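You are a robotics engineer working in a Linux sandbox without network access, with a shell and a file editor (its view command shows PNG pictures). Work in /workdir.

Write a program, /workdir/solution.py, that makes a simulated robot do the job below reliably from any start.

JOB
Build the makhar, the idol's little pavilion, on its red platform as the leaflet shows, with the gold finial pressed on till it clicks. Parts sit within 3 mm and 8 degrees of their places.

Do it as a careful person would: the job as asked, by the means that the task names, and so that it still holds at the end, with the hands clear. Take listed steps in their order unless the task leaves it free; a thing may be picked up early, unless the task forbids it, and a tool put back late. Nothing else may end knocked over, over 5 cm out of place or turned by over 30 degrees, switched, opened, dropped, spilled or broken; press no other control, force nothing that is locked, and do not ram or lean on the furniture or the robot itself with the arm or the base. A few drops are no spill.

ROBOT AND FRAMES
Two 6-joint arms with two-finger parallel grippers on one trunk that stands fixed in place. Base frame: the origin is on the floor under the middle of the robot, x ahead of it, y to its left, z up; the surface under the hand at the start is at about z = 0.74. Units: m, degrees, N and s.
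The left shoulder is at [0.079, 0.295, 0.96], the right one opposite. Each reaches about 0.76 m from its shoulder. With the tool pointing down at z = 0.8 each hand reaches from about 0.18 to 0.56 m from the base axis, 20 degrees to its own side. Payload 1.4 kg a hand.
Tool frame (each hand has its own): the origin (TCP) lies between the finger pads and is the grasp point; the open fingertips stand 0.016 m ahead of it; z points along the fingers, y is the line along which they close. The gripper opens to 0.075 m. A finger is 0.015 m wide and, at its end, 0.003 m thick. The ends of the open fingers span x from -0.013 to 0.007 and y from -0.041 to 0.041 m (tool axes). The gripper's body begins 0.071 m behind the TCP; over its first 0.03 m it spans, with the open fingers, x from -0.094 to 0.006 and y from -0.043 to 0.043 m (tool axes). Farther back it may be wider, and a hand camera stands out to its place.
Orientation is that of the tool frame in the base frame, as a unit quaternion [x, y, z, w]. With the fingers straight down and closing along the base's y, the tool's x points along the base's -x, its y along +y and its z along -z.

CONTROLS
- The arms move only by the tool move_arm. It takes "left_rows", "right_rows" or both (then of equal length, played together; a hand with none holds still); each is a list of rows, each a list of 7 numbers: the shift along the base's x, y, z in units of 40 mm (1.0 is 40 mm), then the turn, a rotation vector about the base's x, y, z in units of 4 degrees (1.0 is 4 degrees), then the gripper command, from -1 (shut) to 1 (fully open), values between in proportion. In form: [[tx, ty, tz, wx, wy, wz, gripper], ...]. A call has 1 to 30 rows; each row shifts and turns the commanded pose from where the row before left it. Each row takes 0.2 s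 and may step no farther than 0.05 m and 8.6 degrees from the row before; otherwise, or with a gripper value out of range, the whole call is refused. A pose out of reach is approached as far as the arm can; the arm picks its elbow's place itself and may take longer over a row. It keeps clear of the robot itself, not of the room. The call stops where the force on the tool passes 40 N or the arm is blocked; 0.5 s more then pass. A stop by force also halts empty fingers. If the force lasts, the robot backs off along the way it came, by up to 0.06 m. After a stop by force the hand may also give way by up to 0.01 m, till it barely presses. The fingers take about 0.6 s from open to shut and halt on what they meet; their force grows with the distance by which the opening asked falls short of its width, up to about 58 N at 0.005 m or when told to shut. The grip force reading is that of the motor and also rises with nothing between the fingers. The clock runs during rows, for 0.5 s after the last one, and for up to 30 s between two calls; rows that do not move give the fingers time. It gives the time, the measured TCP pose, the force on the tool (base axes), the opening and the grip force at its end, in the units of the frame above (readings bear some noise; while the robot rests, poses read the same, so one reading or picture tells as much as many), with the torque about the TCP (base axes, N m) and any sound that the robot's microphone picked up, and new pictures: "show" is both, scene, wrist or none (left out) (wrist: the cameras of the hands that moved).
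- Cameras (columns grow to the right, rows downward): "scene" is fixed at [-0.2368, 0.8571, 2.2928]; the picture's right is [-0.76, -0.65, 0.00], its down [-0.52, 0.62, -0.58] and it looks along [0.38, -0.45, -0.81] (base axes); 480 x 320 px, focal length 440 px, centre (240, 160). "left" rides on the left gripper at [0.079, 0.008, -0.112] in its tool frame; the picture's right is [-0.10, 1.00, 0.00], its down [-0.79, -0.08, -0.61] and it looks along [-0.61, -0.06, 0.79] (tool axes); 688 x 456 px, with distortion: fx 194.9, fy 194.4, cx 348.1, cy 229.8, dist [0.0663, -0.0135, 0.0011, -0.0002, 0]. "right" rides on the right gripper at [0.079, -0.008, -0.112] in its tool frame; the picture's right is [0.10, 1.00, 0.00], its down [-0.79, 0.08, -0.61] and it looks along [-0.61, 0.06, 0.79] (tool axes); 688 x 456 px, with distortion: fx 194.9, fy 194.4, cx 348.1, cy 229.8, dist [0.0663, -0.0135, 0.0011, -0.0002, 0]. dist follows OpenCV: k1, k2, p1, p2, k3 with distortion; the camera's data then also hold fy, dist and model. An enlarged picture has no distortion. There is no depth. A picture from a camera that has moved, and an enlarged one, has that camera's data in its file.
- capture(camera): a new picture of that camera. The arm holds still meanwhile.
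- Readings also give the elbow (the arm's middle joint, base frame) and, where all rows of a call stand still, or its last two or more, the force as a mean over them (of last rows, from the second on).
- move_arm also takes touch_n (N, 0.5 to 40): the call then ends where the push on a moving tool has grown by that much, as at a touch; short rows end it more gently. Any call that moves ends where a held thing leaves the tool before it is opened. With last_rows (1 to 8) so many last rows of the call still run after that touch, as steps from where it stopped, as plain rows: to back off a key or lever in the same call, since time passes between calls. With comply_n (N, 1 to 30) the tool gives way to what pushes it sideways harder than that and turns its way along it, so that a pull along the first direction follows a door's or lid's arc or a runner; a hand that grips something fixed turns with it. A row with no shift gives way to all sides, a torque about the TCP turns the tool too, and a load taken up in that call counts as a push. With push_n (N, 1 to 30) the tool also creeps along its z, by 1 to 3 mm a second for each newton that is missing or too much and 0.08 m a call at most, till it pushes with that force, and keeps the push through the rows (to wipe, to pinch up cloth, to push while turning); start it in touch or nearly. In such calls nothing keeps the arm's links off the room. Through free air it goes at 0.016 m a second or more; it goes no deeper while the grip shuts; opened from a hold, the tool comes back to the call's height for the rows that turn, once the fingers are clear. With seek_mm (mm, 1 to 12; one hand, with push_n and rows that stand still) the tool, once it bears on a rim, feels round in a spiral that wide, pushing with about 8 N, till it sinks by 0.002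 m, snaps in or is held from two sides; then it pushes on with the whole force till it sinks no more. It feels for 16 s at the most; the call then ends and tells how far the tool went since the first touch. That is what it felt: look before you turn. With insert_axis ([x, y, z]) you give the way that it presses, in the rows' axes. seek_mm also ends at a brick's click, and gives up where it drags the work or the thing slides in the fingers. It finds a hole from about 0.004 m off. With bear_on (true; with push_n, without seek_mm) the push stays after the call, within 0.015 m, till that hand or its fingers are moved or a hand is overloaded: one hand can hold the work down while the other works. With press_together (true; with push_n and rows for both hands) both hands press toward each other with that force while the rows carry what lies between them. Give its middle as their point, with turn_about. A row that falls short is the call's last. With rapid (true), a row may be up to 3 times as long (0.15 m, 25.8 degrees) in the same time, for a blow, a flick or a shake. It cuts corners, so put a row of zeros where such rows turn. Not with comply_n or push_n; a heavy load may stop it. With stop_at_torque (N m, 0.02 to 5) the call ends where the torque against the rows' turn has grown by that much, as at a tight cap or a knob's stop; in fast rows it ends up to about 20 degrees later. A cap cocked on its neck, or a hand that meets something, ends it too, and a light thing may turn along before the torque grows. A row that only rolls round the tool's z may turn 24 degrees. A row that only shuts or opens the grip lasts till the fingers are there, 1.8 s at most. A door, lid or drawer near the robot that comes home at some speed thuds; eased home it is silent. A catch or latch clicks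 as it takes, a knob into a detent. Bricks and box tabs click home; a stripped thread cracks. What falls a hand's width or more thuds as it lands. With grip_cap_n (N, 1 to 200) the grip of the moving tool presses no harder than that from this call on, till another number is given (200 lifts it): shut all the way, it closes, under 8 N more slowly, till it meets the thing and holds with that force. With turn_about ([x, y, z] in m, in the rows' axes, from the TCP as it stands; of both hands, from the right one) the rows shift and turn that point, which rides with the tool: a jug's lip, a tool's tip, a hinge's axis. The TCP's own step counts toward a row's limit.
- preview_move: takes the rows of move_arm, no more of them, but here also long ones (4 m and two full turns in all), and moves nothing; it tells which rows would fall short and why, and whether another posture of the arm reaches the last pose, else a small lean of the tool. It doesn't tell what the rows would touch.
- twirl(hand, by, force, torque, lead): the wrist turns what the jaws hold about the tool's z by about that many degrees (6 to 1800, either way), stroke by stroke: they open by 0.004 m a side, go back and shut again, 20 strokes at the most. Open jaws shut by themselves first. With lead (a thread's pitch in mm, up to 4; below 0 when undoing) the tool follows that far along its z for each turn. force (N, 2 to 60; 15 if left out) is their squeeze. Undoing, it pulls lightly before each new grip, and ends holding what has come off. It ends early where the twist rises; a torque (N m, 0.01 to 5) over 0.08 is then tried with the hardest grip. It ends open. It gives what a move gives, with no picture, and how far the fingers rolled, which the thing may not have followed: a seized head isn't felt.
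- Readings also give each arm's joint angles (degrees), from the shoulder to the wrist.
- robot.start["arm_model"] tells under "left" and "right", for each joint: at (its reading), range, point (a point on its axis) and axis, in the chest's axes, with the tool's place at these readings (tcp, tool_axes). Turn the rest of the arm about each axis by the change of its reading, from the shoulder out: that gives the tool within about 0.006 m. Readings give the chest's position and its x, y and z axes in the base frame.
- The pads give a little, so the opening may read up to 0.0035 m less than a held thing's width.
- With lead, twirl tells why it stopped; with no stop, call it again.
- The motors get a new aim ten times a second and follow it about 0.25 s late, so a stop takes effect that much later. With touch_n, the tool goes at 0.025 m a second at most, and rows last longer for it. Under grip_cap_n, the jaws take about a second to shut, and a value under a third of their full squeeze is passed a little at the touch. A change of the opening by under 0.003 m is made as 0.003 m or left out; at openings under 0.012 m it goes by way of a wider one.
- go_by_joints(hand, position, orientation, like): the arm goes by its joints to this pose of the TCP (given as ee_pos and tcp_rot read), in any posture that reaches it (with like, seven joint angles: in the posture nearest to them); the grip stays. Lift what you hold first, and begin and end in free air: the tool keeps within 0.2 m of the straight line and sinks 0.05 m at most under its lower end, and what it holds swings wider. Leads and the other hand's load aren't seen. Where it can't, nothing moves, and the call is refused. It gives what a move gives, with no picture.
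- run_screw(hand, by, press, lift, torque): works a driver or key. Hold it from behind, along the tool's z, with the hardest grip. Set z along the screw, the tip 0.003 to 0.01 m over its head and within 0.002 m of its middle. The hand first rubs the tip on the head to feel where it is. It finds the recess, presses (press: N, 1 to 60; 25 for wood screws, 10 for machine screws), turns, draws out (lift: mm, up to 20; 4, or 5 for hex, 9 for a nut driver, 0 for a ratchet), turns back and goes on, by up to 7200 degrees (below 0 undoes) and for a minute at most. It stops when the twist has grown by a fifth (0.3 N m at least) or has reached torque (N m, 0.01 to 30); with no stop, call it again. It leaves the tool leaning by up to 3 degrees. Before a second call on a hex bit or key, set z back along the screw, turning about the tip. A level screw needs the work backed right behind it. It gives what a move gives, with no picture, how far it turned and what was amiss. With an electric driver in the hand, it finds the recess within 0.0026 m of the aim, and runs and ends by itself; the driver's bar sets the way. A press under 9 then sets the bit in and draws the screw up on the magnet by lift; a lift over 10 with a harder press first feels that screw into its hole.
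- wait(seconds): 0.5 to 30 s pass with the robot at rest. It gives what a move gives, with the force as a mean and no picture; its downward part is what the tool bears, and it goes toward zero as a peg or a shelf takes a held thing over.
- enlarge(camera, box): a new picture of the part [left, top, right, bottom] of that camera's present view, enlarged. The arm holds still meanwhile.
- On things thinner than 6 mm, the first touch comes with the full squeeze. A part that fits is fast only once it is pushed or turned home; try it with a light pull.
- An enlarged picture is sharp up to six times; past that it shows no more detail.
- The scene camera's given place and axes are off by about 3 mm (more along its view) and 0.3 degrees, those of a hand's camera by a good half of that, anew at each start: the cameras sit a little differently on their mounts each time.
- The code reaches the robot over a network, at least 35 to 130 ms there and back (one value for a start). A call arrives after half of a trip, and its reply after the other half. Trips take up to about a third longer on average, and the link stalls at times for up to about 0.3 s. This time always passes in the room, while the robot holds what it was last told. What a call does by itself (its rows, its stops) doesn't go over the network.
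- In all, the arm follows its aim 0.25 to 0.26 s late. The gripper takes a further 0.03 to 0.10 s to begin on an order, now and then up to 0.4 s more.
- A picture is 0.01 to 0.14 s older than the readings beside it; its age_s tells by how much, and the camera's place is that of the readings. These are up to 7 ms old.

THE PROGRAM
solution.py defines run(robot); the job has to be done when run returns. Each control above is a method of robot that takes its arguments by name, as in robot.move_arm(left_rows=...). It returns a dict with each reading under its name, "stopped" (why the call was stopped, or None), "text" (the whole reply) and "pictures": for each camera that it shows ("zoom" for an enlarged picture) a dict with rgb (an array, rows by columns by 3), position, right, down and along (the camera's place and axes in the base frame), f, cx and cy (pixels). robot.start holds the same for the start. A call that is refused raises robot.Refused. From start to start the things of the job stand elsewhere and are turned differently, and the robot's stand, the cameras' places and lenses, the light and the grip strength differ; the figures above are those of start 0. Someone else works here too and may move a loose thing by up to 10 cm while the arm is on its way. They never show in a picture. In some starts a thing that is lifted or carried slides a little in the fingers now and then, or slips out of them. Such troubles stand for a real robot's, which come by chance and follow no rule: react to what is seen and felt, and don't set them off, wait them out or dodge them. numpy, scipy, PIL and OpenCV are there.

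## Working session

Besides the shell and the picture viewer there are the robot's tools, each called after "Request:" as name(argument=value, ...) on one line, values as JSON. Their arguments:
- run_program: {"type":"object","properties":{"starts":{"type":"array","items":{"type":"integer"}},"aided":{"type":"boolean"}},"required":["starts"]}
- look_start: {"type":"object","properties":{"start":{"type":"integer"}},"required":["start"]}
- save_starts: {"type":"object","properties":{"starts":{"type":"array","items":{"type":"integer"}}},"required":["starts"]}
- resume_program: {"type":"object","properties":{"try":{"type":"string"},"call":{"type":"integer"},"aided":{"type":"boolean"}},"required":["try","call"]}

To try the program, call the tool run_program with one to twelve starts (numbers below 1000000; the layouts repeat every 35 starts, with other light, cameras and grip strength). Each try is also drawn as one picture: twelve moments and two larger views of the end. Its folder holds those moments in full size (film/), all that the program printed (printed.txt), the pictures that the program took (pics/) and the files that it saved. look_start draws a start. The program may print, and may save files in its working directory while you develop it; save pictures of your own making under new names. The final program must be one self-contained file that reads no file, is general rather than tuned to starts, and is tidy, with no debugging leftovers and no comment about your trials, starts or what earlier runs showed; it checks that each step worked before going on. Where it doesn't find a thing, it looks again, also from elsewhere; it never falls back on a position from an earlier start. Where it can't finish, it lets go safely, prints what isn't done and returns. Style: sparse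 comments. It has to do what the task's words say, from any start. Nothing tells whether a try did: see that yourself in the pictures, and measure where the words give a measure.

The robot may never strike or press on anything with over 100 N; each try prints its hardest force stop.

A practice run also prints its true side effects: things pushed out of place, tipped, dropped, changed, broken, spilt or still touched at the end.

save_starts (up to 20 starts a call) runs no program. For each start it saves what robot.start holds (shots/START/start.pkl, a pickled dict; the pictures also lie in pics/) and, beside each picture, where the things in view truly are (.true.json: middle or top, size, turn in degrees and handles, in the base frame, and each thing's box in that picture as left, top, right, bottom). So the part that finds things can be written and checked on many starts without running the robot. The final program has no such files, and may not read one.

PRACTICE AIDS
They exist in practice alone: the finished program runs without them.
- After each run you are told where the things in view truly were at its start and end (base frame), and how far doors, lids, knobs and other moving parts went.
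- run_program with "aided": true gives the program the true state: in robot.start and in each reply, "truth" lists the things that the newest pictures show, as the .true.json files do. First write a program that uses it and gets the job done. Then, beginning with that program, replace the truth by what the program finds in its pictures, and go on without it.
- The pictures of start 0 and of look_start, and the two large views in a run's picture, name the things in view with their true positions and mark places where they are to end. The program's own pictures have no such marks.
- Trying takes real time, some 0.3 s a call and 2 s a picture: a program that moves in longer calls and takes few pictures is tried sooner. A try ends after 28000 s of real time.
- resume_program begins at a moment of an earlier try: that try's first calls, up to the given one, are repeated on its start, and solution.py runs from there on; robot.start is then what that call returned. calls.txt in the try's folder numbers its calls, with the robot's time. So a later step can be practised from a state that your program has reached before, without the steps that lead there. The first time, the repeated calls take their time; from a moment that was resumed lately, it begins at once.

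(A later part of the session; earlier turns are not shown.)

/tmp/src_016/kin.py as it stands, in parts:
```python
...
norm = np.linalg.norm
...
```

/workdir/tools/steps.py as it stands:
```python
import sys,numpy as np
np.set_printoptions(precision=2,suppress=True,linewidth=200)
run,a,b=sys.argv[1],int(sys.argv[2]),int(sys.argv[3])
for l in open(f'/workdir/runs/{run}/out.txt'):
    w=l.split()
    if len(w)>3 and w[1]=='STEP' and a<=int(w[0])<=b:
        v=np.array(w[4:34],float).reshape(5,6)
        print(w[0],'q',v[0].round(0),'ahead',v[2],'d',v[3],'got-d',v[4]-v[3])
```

```bash
cd /workdir && cat tools/log.sh; tools/log.sh 023_start24 440 502 | cut -c1-220
```

```text
#!/bin/bash
# log.sh run_start from to [regex]
awk -v a=$2 -v b=$3 '$1>=a && $1<=b' /workdir/runs/$1/out.txt | sed -E 's/^([0-9]+ STEP [a-z]+ [01]) .*\|/\1/; s/ +/ /g; s/\[ /[/g; s/ \]/]/g; s/share //' | grep -E "${4:-.}" | cut -c1-160
440 LOOK left pillar 0.90 n 300 q 0.87 s 4 [0.19 -0.34 -0.64 -0.24 -0.11 0.] #207
441 STEP right 0 [-0.55 -1.19 -2.14 -0.35 0.29 0.18]
442 STEP right 0 [0.7 0.43 0.59 0.08 -0.19 -0.12]
443 LOOK right platform 0.33 n 201 q 0.76 s 6 [0.31 1.23 0.32 0.3 -0.13 0.02] #208
444 LOOK right pillar 0.63 n 188 q 0.73 s 1 [0.17 -0.02 0.09 0.09 0.08 0.] #209
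445 LOOK left platform 0.45 n 278 q 0.78 s 1 [-0.16 -0.02 0.04 0.09 0.03 0.07] #210
446 LOOK left pillar 0.90 n 300 q 0.86 s 2 [0.08 -0.27 -0.28 -0.23 -0.09 -0.] #211
447 STEP right 0 [0.3 0.39 0.48 0.29 -0. -0.13]
447 HOVER [0.32 0.86 4.5 0.29 -0. -0.13] sd [0.24 0.26 0.22]
448 STEP right 1 [0.21 -0.22 1.99 0.17 -0.09 -0.01]
449 STEP right 1 [-0.1 -0.17 -0.11 -0.04 -0. 0.01]
449 ENTRY [-0.27 -0.27 -5.1 -0.04 -0. 0.01]
450 STEP right 1 [0.08 0.19 0.79 0.03 0.02 -0.08]
451 STEP right 1 [0.5 -0.31 0.78 0.21 -0.18 0.01]
451 SEATED [0.79 0.04 -0.18 0.21 -0.18 0.01]
454 STEP right 0 [0.4 0.82 0.58 0.22 -0.04 -0.11]
455 STEP right 0 [0.24 0.58 2.01 0.44 -0.32 0.03]
456 LOOK right platform 0.40 n 169 q 0.79 s 12 [2.17 1.93 -0.59 0.28 0.11 0.06] #212
457 LOOK right pillar 0.90 n 293 q 0.82 s 0 [-0.76 -0.07 0.6 -0.01 -0.19 -0.] #213
458 LOOK left platform 0.38 n 252 q 0.78 s 6 [-0.85 -0.25 0.49 0.06 0.04 0.04] #214
459 LOOK left pillar 0.93 n 300 q 0.87 s 5 [0.46 0.86 -0.44 -0.55 0.29 -0.] #215
459 PLACED pillar [0.87 0.17] [0.56 0.35 0.57 0.09 -0.14 -0.] 0
461 TRAVEL left 2 [0.44 0.21 1.] [1.19 0.15 1.07 -0.3 -0.09 0.22] care 1
462 LOOK left back panel 0.69 n 97 q 0.93 s 1 [-2.98 0.23 -0.04 0.05 -3.08 -0.01] #216
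462 LEAN [0.61 4.79]
462 PICK back panel left rest [0.54 0.16 0.85] lean 9 grasp [-33.76 0. 97.56] [0.13 0. -0.99]
464 TRAVEL left 3 [0.53 0.17 0.9] [2.61 -1.02 5.29 -0.25 -0.35 0.16] care 1
465 LOOK left back panel 0.80 n 28 q 0.96 s 6 [4.03 -1.39 1.32 -0.04 1.26 0.18] #217
466 STEP left 0 [1.27 0.44 7.33 -0.07 -0.65 -0.04]
467 LOOK left back panel 0.34 n 20 q 0.65 s 2 [0.75 0.27 -0.46 -0.01 0.02 0.36] #218
468 STEP left 0 [0.42 0.37 -1.68 0.1 0.38 0.01]
469 STEP left 0 [5.31 -1.21 1.68 -0.14 -0.49 -0.06]
470 STEP left 0 [6.28 -1.44 9.51 -0.59 -1.79 0.22]
471 STEP left 0 [-3.17 1.76 -9.26 0.54 1.67 0.15]
472 STEP left 0 [-0.57 0.38 -3.51 0.3 0.67 0.03]
473 WIDTH 5.1 for 6.0
473 HELD [4.11 0.22] width 5.1
474 LOOK left platform 0.25 n 162 q 0.51 s 18 [7.89 -3.69 2.74 0.45 -0.17 -0.06] MISS #219
475 LOOK right platform 0.38 n 191 q 0.70 s 19 [-0.06 1.31 -1.5 0.04 -0. 0.29] 0.4 #220
476 LOOK right back panel 0.23 n 35 q 0.91 s 12 [-1.63 2.79 0.51 -0.23 -0.95 -1.27] #221
477 STEP left 1 [-15.13 8.3 -20.85 1.65 2.74 -0.47]
478 STEP left 1 [18.42 -4.7 14.77 -2.1 -7.22 0.03]
479 STEP left 1 [10.21 -1.71 4.35 -1.07 -4.67 0.04]
480 STEP left 1 [14.4 -3.47 12.46 -1.61 -6.03 -0.04]
481 STEP left 1 [26.08 -7.34 43.09 -3.18 -10.79 0.02]
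484 STEP left 0 [-6.86 0.92 -1.6 0.31 1.04 0.05]
485 STEP left 0 [12.86 -4.27 19.07 -2. -5.89 -0.04]
486 LOOK left platform 0.39 n 242 q 0.71 s 35 [-2.26 1.12 0.98 -0.21 -1.36 -0.07] 12 #222
487 LOOK left back panel 0.86 n 118 q 0.14 s 3 [-7.4 -2.45 -2.21 0.71 -5.93 2.15] MISS #223
488 LOOK right platform 0.39 n 192 q 0.68 s 19 [4.81 -0.63 -0.75 0.3 0.32 0.35] 0.4 #224
489 LOOK right back panel 0.71 n 84 q 0.04 s 5 [-7.06 4.09 -0.59 -3.19 -6.41 3.13] MISS #225
491 TRAVEL right 3 [0.43 -0. 1.] [0.51 -0.83 -0.62 0.17 -0.11 0.54] care 1
492 LOOK right back panel 0.90 n 130 q 0.02 s 4 [6.83 -6.17 2.52 4.45 5.62 1.63] MISS #226
494 TRAVEL left 2 [0.51 0.2 1.05] [1.7 -0.23 1.98 0.02 -0.58 -0.07] care 1
495 LOOK left platform 0.24 n 152 q 0.70 s 2 [-0.89 0.86 0.06 0.33 0.01 0.21] #227
496 LOOK left back panel 0.92 n 129 q 0.11 s 6 [14.01 6.03 3.11 -2.45 11.5 0.21] MISS #228
496 PLACED back panel [90.83 14.71] [15.17 57. 69.08 14.16 -3.99 -0.06] 4
496 TROUBLE the back panel doesn't sit right
498 TRAVEL right 2 [0.45 0.02 1.13] [1.37 -2.72 -1.3 0.36 0.41 -0.16] care 1
499 LOOK right platform 0.52 n 300 q 0.76 s 3 [-0.53 -0.08 1.56 0.15 0.05 -0.11] #229
500 LOOK right back panel 1.00 n 137 q 0.13 s 8 [3.26 -9.27 -0.06 7.06 6.89 2.66] MISS #230
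502 IDENT right [0.65 0.07 0.8] back panel n 115 q 0.29 s 2 tilt 92 {'back panel': 0.29} #231
502 LOOK right platform 0.52 n 300 q 0.75 s 1 [-0.1 -0.31 0.7 0.07 -0.01 -0.03] #232
502 LOOK right back panel 1.00 n 134 q 0.16 s 15 [3.41 -14.36 -0.99 4.72 7.02 0.95] MISS #233
502 IDENT right [0.65 0.07 0.8] back panel n 115 q 0.33 s 5 tilt 93 {'back panel': 0.33} #234
```

```bash
cd /workdir && python tools/steps.py 023_start24 464 486; cat src/kin.py
```

```text
466 q [-19.  58.  34.  86.  -5.  69.] ahead [-0.16  0.91 -0.61  0.53 -0.51 -0.15] d [-0.08  7.52 -6.56  1.59 -0.61 -0.03] got-d [ 0.06 -0.31 -1.01  0.71  0.01  0.11]
468 q [-19.  66.  27.  88.  -6.  69.] ahead [-0.25  1.23  0.71 -0.79 -0.45 -0.41] d [-0.2   0.75  4.31 -4.13 -0.22 -0.38] got-d [ 0.06  1.34 -2.23  1.31 -0.02 -0.01]
469 q [-19.  68.  29.  85.  -6.  69.] ahead [-0.2  -1.04  0.77 -0.86  0.2  -0.25] d [-0.06 -1.36  2.31 -1.34  0.03 -0.05] got-d [ 0.06  3.05 -6.45  2.87  0.05  0.15]
470 q [-19.  69.  25.  87.  -6.  69.] ahead [-0.2  -1.21  1.11 -0.94 -0.11 -0.37] d [-0.05 -3.07  6.46 -2.88 -0.01 -0.12] got-d [ 0.07 -0.29 -1.54 -0.08 -0.01 -0.19]
471 q [-19.  66.  29.  84.  -6.  69.] ahead [-0.24  1.04  1.29  0.01 -0.18  0.25] d [-0.07  0.25  1.61  0.05 -0.02  0.15] got-d [ 0.08  2.25 -2.29  1.82 -0.02 -0.02]
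472 q [-19.  68.  29.  85.  -6.  69.] ahead [-0.27 -1.31  1.28 -0.98  0.15  0.18] d [-0.08 -2.24  2.29 -1.81  0.02  0.07] got-d [-0.    1.56 -2.35  1.47  0.11 -0.05]
477 q [-19.  67.  30.  83.  -6.  69.] ahead [-0.2   0.81  0.28  0.02 -0.55 -0.41] d [ -0.03   6.84 -13.23   5.1   -0.73  -1.32] got-d [0.08 2.24 0.   5.74 0.68 0.51]
478 q [-19.  76.  16.  94.  -6.  69.] ahead [-0.27 -1.46  0.82 -1.1  -0.55 -0.39] d [-0.09 -2.24  0.   -5.74 -0.7  -0.58] got-d [-0.01 -1.83  0.   -1.02  0.27  0.04]
479 q [-19.  72.  16.  87.  -7.  68.] ahead [-0.24  0.81  0.82  0.01 -0.5  -0.19] d [-0.05  1.81  0.    1.02 -0.3  -0.04] got-d [ 0.02 -0.67  0.    0.67  0.46  0.01]
480 q [-19.  74.  16.  89.  -6.  68.] ahead [-0.19  0.76  0.82 -1.04 -0.53 -0.07] d [-0.02  0.7   0.   -0.67 -0.46 -0.01] got-d [ 0.01 -1.57  0.    0.06  0.41  0.07]
481 q [-19.  73.  16.  88.  -7.  68.] ahead [-0.16  0.8   0.82 -0.82 -0.52 -0.26] d [-0.01  1.57  0.   -0.06 -0.38 -0.07] got-d [ 0.02 -4.83  0.   -1.77  0.44  0.03]
484 q [-19.  68.  16.  86.  -6.  68.] ahead [ 0.13 -1.45  0.82  0.04 -0.32  0.3 ] d [ 0.26 -2.17  0.    1.87 -0.06  0.26] got-d [-0.01 -0.06  0.    1.41  0.   -0.19]
485 q [-18.  66.  16.  89.  -6.  68.] ahead [ 0.14 -1.36  0.71 -1.37 -0.35  0.37] d [ 0.4  -2.13  0.   -1.41 -0.07  0.45] got-d [ 0.02 -1.83  0.   -1.91 -0.18  0.08]
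import numpy as np
from scipy.spatial.transform import Rotation

rad, deg = np.radians, np.degrees
X, Y, UP = np.eye(3)
norm = np.linalg.norm
HANDS = ("left", "right")


def unit(v):
    v = np.asarray(v, float)
    return v / np.maximum(np.linalg.norm(v, axis=-1, keepdims=True), 1e-12)


def rotation(w):
    return Rotation.from_rotvec(w).as_matrix()


def rotvec(R):
    return Rotation.from_matrix(R).as_rotvec()


def pose(p=(0, 0, 0), R=None, yaw=0.0):
    R = rotation(np.multiply.outer(yaw, UP)) if R is None else R
    T = np.zeros(np.broadcast_shapes(np.shape(p)[:-1], R.shape[:-2]) + (4, 4))
    T[..., :3, :3], T[..., :3, 3], T[..., 3, 3] = R, p, 1
    return T


def turn(axis, degrees):
    return pose(R=rotation(np.multiply.outer(rad(degrees), axis)))


def inv(T):
    return pose(-T[:3, :3].T @ T[:3, 3], T[:3, :3].T)


def apply(T, points):
    return np.asarray(points, float) @ T[:3, :3].T + T[:3, 3]


def shifted(T, d):
    return pose(T[..., :3, 3] + d, T[..., :3, :3])


def tool_pose(p, yaw, lean):
    """Fingers down, heading `yaw`, tips swung forward by `lean` about the closing line."""
    return pose(p, yaw=yaw) @ turn(Y, 180 - deg(lean))


def ramp(v, a, b):
    return np.clip((v - a) / (b - a), 0, 1)


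def grid(*axes):
    return [a.ravel() for a in np.meshgrid(*axes, indexing="ij")]


SHOULDER, UPPER, FORE, FORE_BEND, WRIST, HAND, CRANK = 0.02, 0.264, 0.2523, rad(13.76), 0.0739, 0.1667, 0.044
LOW = rad([-120, -88, 14, -88, -88, -118])
HIGH = rad([120, 118, 175, 88, 88, 118])
BASE = {"left": np.array([0.0598, 0.3001, 0.96]), "right": np.array([0.0598, -0.2999, 0.96])}


def frames(base, q):
    """Elbow, wrist centres, tool position and tool axes for rows of joint angles."""
    q = np.asarray(q, float)
    out = np.stack([np.cos(q[..., 0]), np.sin(q[..., 0]), 0 * q[..., 0]], -1)
    side = np.cross(UP, out)

    def ray(a):
        return np.sin(a)[..., None] * out + np.cos(a)[..., None] * UP

    pitch = q[..., 1] + q[..., 2] + q[..., 3]
    elbow = base + SHOULDER * out + UPPER * ray(q[..., 1])
    wrist = elbow + FORE * ray(q[..., 1] + q[..., 2] - FORE_BEND)
    hub = wrist + WRIST * ray(pitch)
    z = np.cos(q[..., 4:5]) * ray(pitch) + np.sin(q[..., 4:5]) * side
    x0 = ray(pitch + np.pi / 2)
    x = np.cos(q[..., 5:6]) * x0 + np.sin(q[..., 5:6]) * np.cross(z, x0)
    return elbow, wrist, hub, hub + HAND * z + CRANK * x, np.stack([x, np.cross(z, x), z], -1)


def forward(base, q):
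    p, R = frames(base, q)[3:]
    return pose(p, R)


def joints(base, T, stretch=False):
    """Joint angles for tool poses. Where the arm is too short they are NaN, or those of the stretched arm."""
    x, z = T[..., :3, 0], T[..., :3, 2]
    hub = T[..., :3, 3] - HAND * z - CRANK * x - base
    turn = np.arctan2(hub[..., 1], hub[..., 0])
    out = np.stack([np.cos(turn), np.sin(turn), 0 * turn], -1)
    pitch = np.arctan2((z * out).sum(-1), z[..., 2]) % (2 * np.pi)
    swing = np.arcsin(np.clip((z * np.cross(UP, out)).sum(-1), -1, 1))
    r = np.hypot(hub[..., 0], hub[..., 1]) - WRIST * np.sin(pitch) - SHOULDER
    h = hub[..., 2] - WRIST * np.cos(pitch)
    c = (r * r + h * h - UPPER ** 2 - FORE ** 2) / (2 * UPPER * FORE)
    bend = np.where((abs(c) < 1) | stretch, np.arccos(np.clip(c, -1, 0.999)), np.nan)
    lift = np.arctan2(r, h) - np.arctan2(FORE * np.sin(bend), UPPER + FORE * np.cos(bend))
    x0 = np.cos(pitch)[..., None] * out - np.sin(pitch)[..., None] * UP
    roll = np.arctan2((x * np.cross(z, x0)).sum(-1), (x * x0).sum(-1))
    return np.stack([turn, lift, bend + FORE_BEND, pitch - lift - bend - FORE_BEND, swing, roll], -1)
```

```bash
cd /workdir && cat src/reach.py
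```

```text
from world import *
from scipy.spatial import cKDTree

TIP, OPEN, FAR = 0.016, 0.075, 0.04


def finger_balls():
    z, back, front, thick = np.array([(-64, -92, 7, 22.5), (-52, -92, 7, 22.5), (-38, -58, 7, 17), (-11, -29, 6, 7.3), (16, -6.3, 6, 2.7)]).T
    balls = []
    for at in (14.3, 10.5, 6, 1, -5, -12, -20, -30, -42, -55):
        r = max(np.interp(at, z, thick) / 2, 1.7)
        a, b = np.interp(at, z, back) + r, np.interp(at, z, front) - r
        balls += [(x, r, at, r) for x in np.linspace(a, b, 2 + int((b - a) / max(5.5, 1.5 * r)))]
    return np.array(balls)


FINGER = finger_balls()
HOUSING = ([(x, y, -84, 25) for x in (-78, -55, -33, -10) for y in (-28, 0, 28)] + [(-44, 0, z, 36) for z in (-122, -147, -172)]
           + [(x, 0, -122, 13) for x in (5, 25, 45, 62)]
           + [(x, y, z, 11) for x, z in ((88, -112), (77, -121), (97, -123), (86, -132)) for y in (-15, 0, 15)])
TOOL = np.vstack([FINGER, FINGER * [1, -1, 1, 1], HOUSING]) * MM
JAW = np.r_[np.ones(len(FINGER)), -np.ones(len(FINGER)), np.zeros(len(HOUSING))]
TIPS = np.flatnonzero(TOOL[:, 2] > -0.015)
RIM = ConvexHull(TOOL[:, :3]).vertices


def tool_balls(width):
    balls = np.broadcast_to(TOOL, np.shape(width) + TOOL.shape).copy()
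    balls[..., 1] += np.multiply.outer(width, JAW) / 2
    return balls


def carry(balls, T):
    centres = balls[..., :3] @ np.swapaxes(T[..., :3, :3], -1, -2) + T[..., None, :3, 3]
    return np.concatenate([centres, np.broadcast_to(balls[..., 3:], centres.shape[:-1] + (1,))], -1)


def arm_balls(base, q, on_tool):
    """Balls (centre, radius) that cover an arm and what its tool carries, for rows of joint angles."""
    elbow, wrist, hub, p, R = frames(base, q)
    motor = unit(np.cross(hub - wrist, np.stack([-np.sin(q[..., 0]), np.cos(q[..., 0]), 0 * q[..., 0]], -1)))
    links = [(hub + 0.035 * motor, 0.038), (hub + 0.072 * motor, 0.042), ((hub + wrist) / 2 + 0.05 * motor, 0.04), (wrist, 0.048)]
    links += [(wrist + t * (elbow - wrist), 0.045) for t in (0.2, 0.4, 0.6, 0.8, 1)] + [(0.75 * elbow + 0.25 * base, 0.05)]
    links = np.stack([np.concatenate([c, np.full_like(c[..., :1], r)], -1) for c, r in links], -2)
    return np.concatenate([carry(on_tool, pose(p, R)), links], -2)


@lru_cache(None)
def part_balls(shape):
    points = np.vstack([shape.ridges[:, :3]] + [r * spokes(8) + z * UP for r, z in shape.flanks[:, :2]])
    if shape.name in ("roof", "platform", "back panel"):
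        inner = np.stack(grid(*[np.linspace(a + MM, b - MM, 2 + int((b - a) / 0.012)) for a, b in zip(shape.solids[0].lo, shape.solids[0].hi)]), 1)
        points = np.vstack([points, inner[gaps(np.pad(inner, ((0, 0), (0, 1))), [(shape, np.eye(4))], floor=-1) < 0]])
    keep = np.unique(points // max(0.005, shape.radius / 10), axis=0, return_index=True)[1]
    return np.pad(points[keep], ((0, 0), (0, 1)))


def gaps(balls, things, others=None, floor=TABLE):
    """How far each ball is from the table, from things (shape, pose) and from other balls, up to FAR."""
    centres, radii = balls[..., :3].reshape(-1, 3), balls[..., 3].ravel()
    gap = np.minimum(centres[:, 2] - floor - radii, FAR)
    lo, hi = centres.min(0) - 2.3 * FAR, centres.max(0) + 2.3 * FAR

    def outside(points, bounds):
        d = np.maximum(np.maximum(bounds.lo - points, points - bounds.hi), 0)
        return np.sqrt(np.einsum("ij,ij->i", d, d))

    for shape, T in things:
        middle = apply(T, shape.centre)
        if (middle + shape.radius < lo).any() or (middle - shape.radius > hi).any():
            continue
        local = (centres - T[:3, 3]) @ T[:3, :3]
        near = np.flatnonzero(outside(local, shape) - radii < gap)
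        for solid in shape.solids if len(near) else ():
            bound = outside(local[near], solid)
            close = bound - radii[near] < gap[near]
            k = near[close]
            depth = (local[k] @ solid.planes[:, :3].T + solid.planes[:, 3]).max(1)
            gap[k] = np.minimum(gap[k], np.where(bound[close] > 0, np.maximum(depth, bound[close]), depth) - radii[k])
    if others is not None:
        others = others[((others[:, :3] > lo - 0.05) & (others[:, :3] < hi + 0.05)).all(1)]
        sizes = np.digitize(others[:, 3], [0.005, 0.015, 0.03])
        for alike in (others[sizes == size] for size in set(sizes)):
            distance, k = cKDTree(alike[:, :3]).query(centres)
            gap = np.minimum(gap, distance - alike[k, 3] - radii)
    return gap.reshape(balls.shape[:-1])


def strain(q):
    """A cost that grows towards the joints' ends and the stretched elbow."""
    room = np.nan_to_num(deg(np.minimum(q - LOW, HIGH - q)), nan=-9) - [0, 0, 9, 0, 6, 0]
    cost = (ramp(room, np.array([20, 20, 40, 15, 30, 15]), 2) ** 2 * [1, 1, 2.5, 1, 1.5, 1]).sum(-1)
    return np.where(room.min(-1) > 2, cost + 0.1 * np.nan_to_num(q[..., 4] ** 2 + 0.3 * q[..., 5] ** 2), np.inf)


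def line(axis, values, z=0):
    return [v * axis + z * UP for v in values]


# closing line, width, contact points, how far the tips reach past them, extra cost
GRIPS = {
    "platform": [(axis, 10, [(*PEG_AT, DECK + 6.5)], [3, 4.5], 0) for axis in (X, Y, -X, -Y)],
    "seat": [(Y, 52, line(UP, (9, 12)), [6, 9], 0)] + [(axis, 18, [(17, 0, 9)], [6], 1) for axis in (UP, -UP)],
    "railing": [(Y, 6, [(0, 0, 42), (-18, 0, 36), (18, 0, 36)], [9], 0), (X, 64, [(0, y, 34) for y in (-1, 1)], [2.5, 6], 0)],
    "back panel": [(Y, 6, [(0, 0, 104), (0, 0, 88), (-30, 0, 92), (30, 0, 92), (-38, 0, 62), (38, 0, 62)], [10], 0)],
    "pillar": [(Y, 17, line(UP, (45, 63, 80, 96, 112)), [7, 12], 0), (Y, 7, line(UP, [178]), [10], 1)],
    "beam": [(Y, 22, line(X, (-36, -18, 0, 18, 36), 6), [4, 9], 0)] + [(axis, 12, line(X, (-25, 0, 25), 6), [8], 1) for axis in (UP, -UP)],
    "arch": [(Y, 22, line(X, (-50, -25, 0, 25, 50), 6), [4, 9], 0)]
    + [(axis, 12, [(x, y, 6) for x, y in ((-35, 9.5), (0, 9.5), (35, 9.5), (-82, 5), (82, 5))], [5.5], 1) for axis in (UP, -UP)],
    "roof": [(axis, width, line(UP, z), [depth], cost)
             for axis in spokes(24)[:12] for width, z, depth, cost in ((50, [18], 7, 0), (8, [48, 66], 10, 1))],
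    "corner dome": [(Y, 24, line(UP, (8, 10.5, 13)), [5.5, 9], 0), (Y, 23, line(UP, [20]), [5.5], 2.5), (Y, 21, line(UP, [25]), [5], 4.5)],
    "orange dome": [(Y, 58, line(UP, (7, 10)), [5, 8], 0)],
    "green dome": [(Y, 38, line(UP, (6.5, 9)), [4.5, 7.5], 0)],
    "finial": [(Y, 22, line(UP, (9, 11.5, 14)), [5.5, 9], 0)],
}


def symmetries(shape):
    n = 24 if shape.round else {"seat": 4, "platform": 1}.get(shape.name, 2)
    return turn(UP, np.arange(n) * 360 / n)


class Grasps:
    """Tool poses in a part's frame, with the spot and the width held and a cost."""

    def __init__(self, tools, contacts, widths, costs):
        self.tools, self.contacts, self.widths, self.costs = map(np.array, (tools, contacts, widths, costs))


@lru_cache(None)
def grasps_of(shape):
    found = []
    for axis, width, contacts, depths, extra in GRIPS[shape.name]:
        first = X if axis[2] else UP
        around = turn(axis, np.arange(0, 360, 7.5 if extra < 4 else 5)) @ pose(R=np.stack([np.cross(axis, first), axis, first], 1))
        for contact, depth in [(np.array(c) * MM, d * MM) for c in contacts for d in depths]:
            tools = pose(contact) @ around @ pose([0.003 * ramp(depth, 0.004, 0.009), 0, depth - TIP])
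            clear = gaps(carry(tool_balls(width * MM + 0.002), tools), [(shape, np.eye(4))], floor=-1)
            cost = 12 * norm(contact - shape.centre) + 0.6 * ramp(depth, 0.009, 0.003) + ramp(clear[:, JAW == 0].min(1), 0.012, 0) ** 2
            found += [(T, contact, width * MM, c + extra) for T, c, d in zip(tools, cost, clear.min(1)) if d > 0]
    return Grasps(*zip(*found))


class Site:
    """A pose at which a part is taken or left, and what that costs with each hand, grasp and symmetry."""

    def __init__(self, kind, T, rise, cost=0.0, skew=0.0, gape=0.013):
        self.kind, self.T, self.rise, self.extra, self.skew, self.gape = kind, T, rise, cost, skew, gape
        self.hands, self.others, self.giver = HANDS, None, None

    def for_hand(self, name):
        site = Site(self.kind, self.T, self.rise)
        site.hands = [name]
        return site

    def tools(self, g, s):
        lean = pose([0, 0, 0.008]) @ turn(X, self.skew) @ pose([0, 0, -0.008])
        return self.turned[s] @ (self.grasps.tools @ lean)[g]

    def opening(self, g):
        return np.minimum(self.grasps.widths[g] + self.gape, OPEN)

    def stages(self, tools):
        """The tool at the part, lifted with it, and drawn back from it."""
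        return tools, shifted(tools, self.rise * UP), shifted(tools, -FAR * tools[..., :3, 2])

    def rate(self, shape, grasps, hands, ease):
        """Costs by reach and by earlier failures. They can only grow in `check`, whose margins shrink by `ease`."""
        self.grasps, self.roots, self.ease = grasps, [hand.root for hand in hands], ease
        self.turned = self.T @ symmetries(shape)
        g, s = grid(np.arange(len(grasps.costs)), np.arange(len(self.turned)))
        tools = self.tools(g, s)
        keep = (tools[:, 2, :3] @ TOOL[RIM, :3].T + tools[:, 2, 3:] - TOOL[RIM, 3]).min(1) > TABLE
        self.cost = np.full((2, len(grasps.costs), len(self.turned)), np.inf, np.float32)
        self.checked = np.zeros(self.cost.shape, bool)
        for h in map(HANDS.index, self.hands):
            k, cost = np.flatnonzero(keep), np.zeros(len(g))
            for stage, weight in zip(self.stages(tools), (0.6, 0.25, 0.15)):
                cost[k] += weight * strain(joints(self.roots[h], stage[k]))
                k = k[cost[k] < np.inf]
            for T in hands[h].shunned:
                cost[k] += 2 * ramp(norm((tools[k] - T) * [1, 1, 1, 12], axis=(1, 2)), 0.9, 0.2)
            self.cost[h, g[k], s[k]] = cost[k]
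        return self

    def check(self, h, g, s, things):
        at, lifted, back = self.stages(self.tools(g, s))
        q = joints(self.roots[h], np.stack([at, (at + back) / 2, back, at, (at + lifted) / 2, lifted]))
        widths = np.repeat([self.opening(g), self.grasps.widths[g] - MM], 3, 0)
        gap = gaps(arm_balls(self.roots[h], np.nan_to_num(q), tool_balls(widths)), things, self.others).min(0)
        tips, rest = gap[:, TIPS].min(1), np.delete(gap, TIPS, 1).min(1)
        cost = 2.2 * ramp(tips, 0.0035, -0.002) + 1.5 * ramp(rest, 0.012, 0.001) ** 2
        self.cost[h, g, s] += np.where((tips > 0.0004 - self.ease) & (rest > 0.001 - self.ease), cost, np.inf)
        self.checked[h, g, s] = True

    def settle(self, h, g, value, things):
        """True once the best option for this hand and grasp is checked; else checks the most promising ones."""
        if self.checked[h, g, self.cost[h, g].argmin()]:
            return True
        total = np.where(self.checked[h], np.inf, self.cost[h] + value[:, None])
        total[g, self.cost[h, g].argmin()] = -1
        k = np.argsort(total, None)[:24]
        self.check(h, *np.unravel_index(k[total.ravel()[k] < np.inf], total.shape), things)
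        return False


class Move:
    def __init__(self, site, h, g):
        s = site.cost[h, g].argmin()
        self.site, self.hand, self.tool, self.T = site, HANDS[h], site.tools(g, s), site.turned[s]
        self.width, self.opening = site.grasps.widths[g], site.opening(g)
        self.contact, self.axis = site.grasps.contacts[g], site.grasps.tools[g, :3, 1]


def cheapest_chain(layers, things, limit=np.inf):
    """The cheapest way through one site of each layer: its cost and a (take, leave) pair of moves per leg."""
    costs = layers[0][0].grasps.costs if all(layers) else None
    best = [np.array([site.cost.min(2) for site in layer]) for layer in layers]
    for _ in range(400 * all(layers)):
        reached, held = np.array([site.extra for site in layers[0]]), []
        for k in range(1, len(layers)):
            taken = reached[:, None, None] + best[k - 1] + costs
            left = taken.min(0) + best[k]
            held.append((taken, left))
            reached = left.min((1, 2)) + [site.extra for site in layers[k]]
        if not reached.min() < limit:
            break
        j, legs, sure = reached.argmin(), [], True
        for k in range(len(layers) - 1, 0, -1):
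            taken, left = held[k - 1]
            h, g = np.unravel_index(left[j].argmin(), left[j].shape)
            i = taken[:, h, g].argmin()
            for level, index, value in ((k, j, taken[:, h].min(0)), (k - 1, i, best[k][:, h].min(0) + costs)):
                site = layers[level][index]
                sure &= site.settle(h, g, value, things)
                stale, best[level][index] = best[level][index, h, g], site.cost.min(2)
                sure &= stale == best[level][index, h, g]
            legs.insert(0, (Move(layers[k - 1][i], h, g), Move(layers[k][j], h, g)))
            j = i
        if sure:
            return reached.min(), legs
    return np.inf, []


class Route:
    """Finds a way in joint space for one arm with what it carries."""

    LEVERS = np.array([0.5, 0.5, 0.4, 0.28, 0.24, 0.14])

    def __init__(self, base, on_tool, things, others):
        self.base, self.on_tool, self.things, self.others, self.care = base, on_tool, things, others, 1.0

    def gaps(self, q):
        balls = arm_balls(self.base, q, self.on_tool)
        return gaps(balls, self.things, self.others), balls[..., :3]

    def length(self, a, b):
        return norm((a - b) * self.LEVERS, axis=-1)

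    def free(self, q):
        gap, centres = self.gaps(q)
        need = 0.022
        for end_gap, end in zip(*self.ends):
            need = np.minimum(need, np.minimum(0.8 * end_gap, end_gap - MM) + 0.12 * np.maximum(norm(centres - end, axis=-1) - 0.01, 0))
        return (gap >= np.minimum(need, np.maximum(self.care * need, 0.004))).all(-1)

    def joined(self, a, b):
        q = np.linspace(a, b, 3 + int(self.length(a, b) / 0.014))[1:]
        return self.free(q[::5]).all() and self.free(q).all()

    def find(self, start, goal, random, rounds=120):
        self.ends = self.gaps(np.array([start, goal]))
        if self.joined(start, goal):
            return [start, goal]
        trees = [[[start]], [[goal]]]
        for attempt in range(rounds):
            mine, other = trees[attempt % 2], trees[1 - attempt % 2]
            path = mine[random.integers(len(mine))]
            T = forward(self.base, path[-1])
            inward = unit((self.base - T[:3, 3]) * [1, 1, 0])
            q = joints(self.base, shifted(T, random.uniform(0, 0.12) * UP + random.uniform(0, 0.1) * inward - random.uniform(0, 0.05) * T[:3, 2]))
            if attempt > 5 and random.random() < 0.6 or strain(q) == np.inf:
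                q = path[-1] + random.random(6) * (other[0][0] - path[-1]) * random.random() + random.normal(0, 0.05, 6) / self.LEVERS
            if strain(q) == np.inf or not self.free(q[None]).all() or not self.joined(path[-1], q):
                continue
            mine.append(path + [q])
            for rest in sorted(other, key=lambda p: self.length(p[-1], q))[:3]:
                if self.joined(q, rest[-1]):
                    return self.shorten((mine[-1] + rest[::-1])[::-1 if attempt % 2 else 1])
        return None

    def shorten(self, path):
        k = 1
        while k < len(path) - 1:
            if self.joined(path[k - 1], path[k + 1]):
                del path[k]
            else:
                k += 1
        return path
```

```bash
cd /workdir && for d in runs/02[0-3]_*; do echo "$(basename $d): $(grep LEAN $d/out.txt | awk '{print $1, $NF}' | tr -d ']' | tr '\n' ';')"; done; cat src/world.py | sed -n 1,130p
```

```text
020_start0: 277 4.83;301 ;477 0.33;
020_start12: 320 ;341 ;495 0.12;
020_start15: 
020_start19: 273 0.13;470 0.55;
020_start2: 280 4.83;303 0.22;464 0.16;
020_start31: 292 4.79;312 3.57;478 4.82;499 0.07;
020_start32: 296 0.12;460 0.08;
020_start5: 304 0.23;460 0.24;
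020_start8: 264 4.77;285 4.49;471 0.09;
020_start9: 
021_start0: 315 0.51;474 0.17;
021_start2: 265 3.49;287 0.27;435 0.26;
021_start36: 296 0.14;492 0.13;
021_start39: 259 5.01;282 0.31;437 0.21;
021_start41: 294 3.19;317 0.86;521 0.31;
021_start45: 311 0.13;512 0.09;
021_start46: 269 4.78;290 2.97;468 4.87;490 0.51;
021_start50: 275 0.09;441 0.16;
021_start51: 307 4.62;328 0.13;515 0.11;
021_start55: 436 0.36;631 ;
021_start8: 300 0.34;471 0.19;
021_start9: 
022_start11: 288 0.27;455 0.19;
022_start14: 313 2.08;484 1.92;
022_start16: 336 ;502 0.07;
022_start17: 264 0.07;423 0.13;
022_start21: 281 ;427 0.31;
022_start22: 295 3.63;321 0.55;489 0.75;
022_start25: 292 0.17;464 0.23;
022_start3: 287 4.76;309 0.12;477 0.15;
022_start30: 308 0.37;487 0.27;
022_start33: 270 4.09;292 4.08;480 5.17;501 0.53;
022_start7: 280 4.93;301 0.13;476 0.36;
022_start9: 291 0.22;448 0.37;
023_start13: 312 0.35;485 0.25;
023_start18: 253 0.03;
023_start23: 320 5.01;342 0.24;482 0.39;
023_start24: 305 1.72;462 4.79;
023_start26: 406 0.68;632 0.58;
023_start27: 300 5.05;322 0.17;500 4.73;
023_start28: 276 4.82;302 0.24;448 0.27;
023_start29: 315 1.39;477 4.73;
023_start34: 305 4.91;329 0.24;510 0.16;
023_start7: 292 4.87;315 0.29;488 0.32;
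from sight import *
from scipy.linalg import block_diag


def skew(p):
    return np.array([[0, -p[2], p[1]], [p[2], 0, -p[0]], [-p[1], p[0], 0]])


def about(point, R=np.eye(3)):
    """Takes a twist about `point`, in the axes R, to one about the room's origin."""
    return np.block([[R, skew(point) @ R], [np.zeros((3, 3)), R]])


def loose(shift, turn):
    """Variances of a twist from its spreads in mm and degrees."""
    return np.r_[np.broadcast_to(shift, 3) * MM, rad(np.broadcast_to(turn, 3))] ** 2


class Body:
    def __init__(self, shape, slots):
        self.shape, self.name, self.slots = shape, shape.name, slots
        self.parent, self.local = None, np.eye(4)
        self.placed, self.hits, self.misses, self.views = False, 0, 0, []

    @property
    def T(self):
        return self.local if self.parent is None else self.parent.T @ self.local

    @property
    def centre(self):
        return apply(self.T, self.shape.centre)

    @property
    def doubtful(self):
        return self.misses > (self.name in FIXTURES and self.hits > 2) and not self.placed and self.shape.paint != WOOD

    def give(self, amount):
        """Variances of a twist that moves its outer parts by so many mm."""
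        return loose(amount, min(deg(amount * MM / self.shape.radius), 10))

    def axes(self):
        return about(self.T[:3, 3], np.eye(3) if self.parent is None else self.parent.T[:3, :3])

    def twist(self, size):
        J = np.zeros((6, size)) if self.parent is None else self.parent.twist(size)
        J[:, self.slots] = self.axes()
        return J

    def nudge(self, d):
        self.local = moved(self.local, self.local[:3, 3], d)


class Hand:
    """An arm's readings and a linear model of how its true pose differs from them."""

    # wander, joint zeros, sag, play, the arm's mount, the tool's mount
    WANDER = loose(0.6, 0.12)
    SPREAD = np.r_[WANDER, rad([0.5, 0.8, 0.8, 2.5, 2, 2]) ** 2, rad([0.35] * 5) ** 2, rad([0.04] * 6) ** 2, loose([9, 5, 4], 0.5), loose(3, 1.0)]
    USUAL = np.r_[np.zeros(12), rad([0.35, 0.15, 0.6, 0.45, 0]), rad([-0.14, -0.04, 0, -0.02, -0.08, -0.03]), np.zeros(4), rad(-0.6), np.zeros(7)]

    def __init__(self, name, slots):
        self.name, self.slots, self.base = name, slots, BASE[name]
        self.error = self.USUAL
        self.q, self.play, self.width = None, np.zeros(6), 0.075
        self.load, self.mount, self.shunned = None, None, []

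    @property
    def root(self):
        return self.base + self.error[23:26]

    @property
    def camera(self):
        return self.T @ self.mount

    def take(self, reply):
        self.read = pose(reply[self.name + "_ee_pos"], Rotation.from_quat(reply[self.name + "_tcp_rot"]).as_matrix())
        self.width = reply[self.name + "_width"]
        a = reply[self.name + "_joint angles"]
        way = -1 if self.name == "left" else 1
        q = rad([way * a[0], a[1], a[3], a[4], way * (90 - a[5]), way * a[6]])
        travel = np.zeros(6) if self.q is None else q - self.q
        self.q, self.play = q, np.clip(self.play + travel / rad(0.2), -1, 1)
        self.features = self.terms(q)
        self.nudge(0)
        return abs(travel).max()

    def levers(self, q):
        """The tool's twist for a turn of each joint, and how much weight each joint bears."""
        elbow, wrist, hub, p, R = frames(self.base, q)
        side = np.array([-np.sin(q[0]), np.cos(q[0]), 0])
        axes = np.array([UP, side, side, side, unit(np.cross(hub - wrist, side)), R[:, 2]])
        pivots = np.array([self.base, self.base + SHOULDER * np.cross(side, UP), elbow, wrist, hub, hub])
        palm = hub + 0.07 * R[:, 2] + 0.01 * R[:, 0]
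        weights = np.array([palm, (palm + wrist + elbow) / 3, (palm + wrist) / 2, palm, palm, palm])
        load = (np.cross(weights - pivots, -UP) * axes).sum(1) / [1, 0.3, 0.3, 0.15, 0.1, 0.05]
        return np.vstack([np.cross(axes, p - pivots).T, axes.T]), load

    def terms(self, q):
        (J, load), (p, R) = self.levers(q), frames(self.base, q)[3:]
        return np.hstack([np.eye(6), J, (J * load)[:, 1:], J * self.play, about(self.base - p), about(np.zeros(3), R)])

    def nudge(self, d):
        self.error = self.error + d
        self.T = moved(self.read, self.read[:3, 3], self.features @ self.error)

    def joints_for(self, T):
        """The joint readings at which the tool truly has the pose T."""
        q, read = self.q, T
        for base in (self.root, self.base, self.base, self.base):
            found = joints(base, read, stretch=True)
            q = np.clip(found, LOW, HIGH)
            read = read @ inv(moved(read, read[:3, 3], self.terms(found) @ self.error)) @ T
        return q

    def twist(self, size):
        J = np.zeros((6, size))
        J[:, self.slots] = about(self.T[:3, 3]) @ self.features
        return J

    def pieces(self):
        return [(PALM, self.T)] + [(FINGERS[way], self.T @ pose([0, way * self.width / 2, 0])) for way in (-1, 1)]


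class World:
    """A Kalman filter over the errors of both arms and the poses of all things."""

    def __init__(self):
        self.cov, self.bodies, self.spare = np.zeros((0, 0)), [], []
        self.hands = {name: Hand(name, self.grow(Hand.SPREAD)) for name in HANDS}
```

```bash
cd /workdir && grep -n -A14 '"back panel"' src/shapes.py | head -60; cat exp/cp.py; cat exp/devrun.py; cat exp/sol_drop.py
```

```text
179:    return Shape("back panel", GREEN, 3).block(plate([(-54, 0), (54, 0)] + top, 3), GREEN, 1.0).done()
180-
181-
182-def make_railing():
183-    outline = [(s * x, z) for x, z in ((32, 0), (32, 46), (20, 54)) for s in (-1, 1)]
184-    return Shape("railing", GREEN).block(plate(outline, 3), GREEN, 1.0).done()
185-
186-
187-def make_pillar():
188-    s = Shape("pillar", CREAM)
189-    s.lathe([(4.2, -16.8), (6, -13.7), (6, 0)], CREAM)
190-    s.lathe([(13.1, 0), (13.1, 7.7), (8.5, 16.8)], CREAM, [(0, 7, YELLOW)])
191-    s.lathe([(8.5, 16.8), (8.5, 130.6)], CREAM, [(21.3, 26.1, RED), (71.8, 76.6, RED), (120, 124.9, RED)])
192-    s.lathe([(8.5, 130.6), (12, 142.7), (12, 150)], CREAM, [(143, 149, YELLOW)])
193-    return s.lathe([(3.5, 150), (3.5, 190), (1.2, 195)], WOOD).done(True)
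--
227:               + [("railing", -35, y, 12, 90) for y in (100, 0)] + [("back panel", 10, -110, 12, 0)])
228-
229-
230-def make_rack():
231-    s = Shape("rack", WOOD, 6).block(box(165, 150, (0, 12)), WOOD, 1.5)
232-    for name, x, y, z, _ in RACK_PLACES:
233-        stands = {"pillar": [(17, 17, z, 0)], "arch": [(10, 10, z, 78), (10, 10, z, -78), (3, 3, z + 7, 78), (3, 3, z + 7, -78)],
234:                  "beam": [(15, 5, z + 3, 35), (15, 5, z + 3, -35)], "railing": [(9, 38, z + 12, 0)], "back panel": [(60, 9, z + 12, 0)]}
235-        for a, b, top, off in stands[name]:
236-            s.block(box(a, b, (12, top), (x, y + off)), WOOD, seen=False)
237-    return s.done()
238-
239-
240-def make_leaflet():
241-    slope = turn(X, 60)
242-
243-    def on_sheet(points, out=0.0):
244-        return apply(slope, [(x, y, out) for x, y in points])
245-
246-    sheet = on_sheet([(x, y) for x in (-211, 211) for y in (0, 299)])
247-    plan = [(78, 12), (165, 12), (165, 79), (78, 79)]
248-    s = Shape("leaflet", RED, 5).block(np.vstack([sheet, sheet * [1, 1, 0]]), CREAM, seen=False)
import sys,pickle,glob,time; sys.path[:0]=['/workdir/src','/workdir/exp']
from job import *
np.set_printoptions(precision=3,suppress=True,linewidth=160)
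def load(run,n): return pickle.load(open(f'/workdir/runs/{run}/cp{n}.pkl','rb'))[0]
def lean(T): return round(deg(np.arccos(-T[2,2])))
def full(site,things):
    """check every option"""
    for h in range(2):
        g,s=np.nonzero((site.cost[h]<np.inf)&~site.checked[h]); n=len(g)
        for k in range(0,n,50): site.check(h,g[k:k+50],s[k:k+50],things)
        print(site.kind,HANDS[h],'reach',n,'free',(site.cost[h]<np.inf).sum(),'best %.1f'%site.cost[h].min(), 'widths',sorted(set((site.grasps.widths[(site.cost[h]<np.inf).any(1)]*1000).round())))
    return site
def why(site,W,part,h=0,top=6):
    """the least bad options and what they hit"""
    g,s=np.nonzero(site.cost[h]<np.inf)
    if not len(g): print('no reach'); return
    at,lifted,back=site.stages(site.tools(g,s))
    q=joints(site.roots[h],np.stack([at,(at+back)/2,back,at,(at+lifted)/2,lifted]))
    balls=arm_balls(site.roots[h],np.nan_to_num(q),tool_balls(np.repeat([site.opening(g),site.grasps.widths[g]-MM],3,0)))
    bodies=[b for b in W.bodies if b is not part]
    G=np.array([gaps(balls,[(b.shape,b.T)],floor=0).min(0) for b in bodies]+[gaps(balls,[]).min(0),gaps(balls,[(TRUNK,np.eye(4))],floor=0).min(0)])
    names=[b.name for b in bodies]+['table','trunk']
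    for k in np.argsort(-G.min((0,2)))[:top]:
        print('lean',lean(at[k]),'z',at[k][:3,2],'x',at[k][:3,0],[(names[j],round(G[j,k].min()/MM,1),(TOOL[G[j,k].argmin(),:3]/MM).round().tolist() if G[j,k].argmin()<len(TOOL) else 'link%d'%(G[j,k].argmin()-len(TOOL))) for j in np.argsort(G[:,k].min(1))[:2]])
"""development wrapper: logs, overlays, checkpoints"""
import sys,os,pickle,time,traceback,shutil
os.environ['OPENBLAS_NUM_THREADS']='1'
def main(robot,resume=None,stop=None,hook=None,drops=None):
    shutil.copytree('/workdir/src','src',ignore=shutil.ignore_patterns('__pycache__'))
    sys.path[:0]=[os.path.abspath('src'),'/workdir/exp']
    import job,draw
    from job import note,keep
    note.file=open('out.txt','w'); os.mkdir('k'); keep.folder='k'; t=time.time()
    class Stop(BaseException): pass
    def checkpoint(B,name,*more):
        n=note.calls+keep.shots; r=B.arms.robot; recent=B.eyes.recent
        B.arms.robot=B.eyes.robot=None; B.eyes.recent=[]
        pickle.dump((B,note.calls,keep.shots,more),open(f'cp{n}.pkl','wb'))
        B.arms.robot=B.eyes.robot=r; B.eyes.recent=recent
        note('CHECKPOINT',name,'real %d cpu %d sim %d'%(time.time()-t,time.process_time(),B.arms.reply['time_s']))
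        if name==stop or os.path.exists('/workdir/STOP') or os.path.exists('STOP'): raise Stop
    job.Builder.checkpoint=checkpoint; more=()
    ev=open('events.pkl','wb'); depth=[0]
    def enc(W,v):
        if isinstance(v,job.Body): return ('body',int(v.slots[0]))
        if isinstance(v,job.Hand): return ('hand',v.name)
        if isinstance(v,job.Picture): return ('pic',v.number,v.f,v.c)
        if isinstance(v,dict): return ('val',{k:x for k,x in v.items() if k!='pictures'})
        return ('val',v)
    def wrap(name):
        f=getattr(job.World,name)
        def g(W,*a):
            if not depth[0]: pickle.dump((note.calls+keep.shots,name,[enc(W,v) for v in a]),ev); ev.flush()
            depth[0]+=1
            try: return f(W,*a)
            finally: depth[0]-=1
        setattr(job.World,name,g)
    for name in 'take track attach shake clamp rest add forget put measure loosen'.split(): wrap(name)
    if drops:
        drops=dict(drops); play=job.Arms.play
        def play2(A,hand,aims):
            n=hand.load and hand.load.name
            if n in drops and hand.jaw==0:
                drops[n]-=1
                if drops[n]<0:
                    del drops[n]; note('DROPTEST',n); rows=lambda w,k:{hand.name+'_rows':[[0]*6+[2*w/.075-1]]*k}
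                    A.call('move_arm',**rows(hand.width+.008,3)); A.call('move_arm',**rows(0,3)); aims=[hand.aim]
            return play(A,hand,aims)
        job.Arms.play=play2
    if resume:
        B,note.calls,keep.shots,more=pickle.load(open(resume,'rb')); B.arms.robot=B.eyes.robot=robot
    else: B=job.Builder(robot)
    try: hook(B,job,*more) if hook else B.run() if hasattr(B,'run') else B.build()
    except Stop: pass
    except Exception: note('CRASH',traceback.format_exc()); print(traceback.format_exc()[-80:])
    import resource
    note('END placed',sum(g.part is not None for g in B.goals),'real %d cpu %d sim %d mem %d'%(time.time()-t,time.process_time(),B.arms.reply['time_s'],resource.getrusage(0).ru_maxrss/1024))
    pickle.dump(keep.log,open('keep.pkl','wb'))
import sys,os
sys.path.insert(0,'/workdir/exp')
import devrun
def run(robot):
    s=int(os.getcwd().split('start')[-1])
    devrun.main(robot,drops={13:{'railing':2,'beam':2,'corner dome':2},18:{'pillar':2,'finial':2},23:{'seat':2,'back panel':2,'roof':2,'green dome':2},24:{'arch':3,'orange dome':3}}.get(s%35))
```

```bash
cd /workdir && cat > /tmp/el.py <<'E'
import glob,re,sys,numpy as np
rows=[]
for d in sorted(glob.glob('runs/02[23]_*')):
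    cur=None
    for l in open(d+'/out.txt'):
        w=l.split()
        if len(w)<2: continue
        if w[1] in('PICK','INSERT','DOWN'):
            cur=[d[5:],w[0],w[1],w[2],[],[]]; rows.append(cur)
        if w[1]=='STEP' and cur:
            cur[4].append(float(w[6]))
            m=np.array(l.split('|')[1].strip(' []\n').split(),float)
            if w[3]=='0': cur[5].append((float(w[6])+float(w[24]),np.linalg.norm(m[:3])))
for r in rows:
    if r[4] and min(r[4])<36: print(r[:4],'min elbow %.0f'%min(r[4]),'n',len(r[4]),'max miss %.1f'%max([x[1] for x in r[5]]+[0]))
a=np.array([x for r in rows for x in r[5]])
for lo,hi in((0,25),(25,30),(30,35),(35,40),(40,50),(50,70),(70,180)):
    k=(a[:,0]>=lo)&(a[:,0]<hi); print(lo,hi,k.sum(),np.percentile(a[k,1],[50,90,99]).round(1) if k.any() else '')
E
python /tmp/el.py; sed -n 172,180p src/shapes.py
```

```text
['022_start16', '648', 'PICK', 'arch'] min elbow 31 n 6 max miss 5.9
['022_start16', '847', 'PICK', 'corner'] min elbow 35 n 8 max miss 9.2
['022_start17', '523', 'INSERT', 'arch'] min elbow 33 n 8 max miss 3.0
['022_start22', '590', 'INSERT', 'arch'] min elbow 34 n 11 max miss 7.8
['022_start25', '559', 'INSERT', 'arch'] min elbow 16 n 32 max miss 26.0
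['022_start33', '512', 'INSERT', 'beam'] min elbow 29 n 14 max miss 4.0
['022_start9', '464', 'INSERT', 'beam'] min elbow 25 n 10 max miss 6.9
['023_start13', '778', 'INSERT', 'corner'] min elbow 28 n 5 max miss 3.5
['023_start23', '259', 'PICK', 'back'] min elbow 22 n 1 max miss 316.6
['023_start23', '927', 'INSERT', 'roof'] min elbow 33 n 10 max miss 9.2
['023_start24', '462', 'PICK', 'back'] min elbow 16 n 13 max miss 23.4
['023_start26', '886', 'INSERT', 'corner'] min elbow 32 n 14 max miss 7.9
['023_start27', '596', 'INSERT', 'arch'] min elbow 34 n 15 max miss 7.2
['023_start34', '271', 'INSERT', 'back'] min elbow 36 n 12 max miss 6.0
['023_start34', '305', 'PICK', 'back'] min elbow 36 n 10 max miss 4.6
['023_start34', '522', 'INSERT', 'beam'] min elbow 30 n 12 max miss 6.8
0 25 21 [  5.7  23.4 258.4]
25 30 6 [ 5.9 27.6 45.8]
30 35 7 [ 8.6 13.3 15.8]
35 40 65 [ 2.9  6.  10.7]
40 50 248 [ 2.8  6.9 39.2]
50 70 1435 [ 1.9  4.4 15. ]
70 180 2867 [ 1.8  4.1 11. ]
    for out in spokes(12):
        s.ring(16 * out + 18.2 * UP, 1.4, RED, YELLOW, 0.5 * UP)
    return s.done()


def make_panel():
    top = [(54 * np.cos(a), 75 + 45 * np.sin(a)) for a in np.linspace(0, np.pi, 13)]
    return Shape("back panel", GREEN, 3).block(plate([(-54, 0), (54, 0)] + top, 3), GREEN, 1.0).done()
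```

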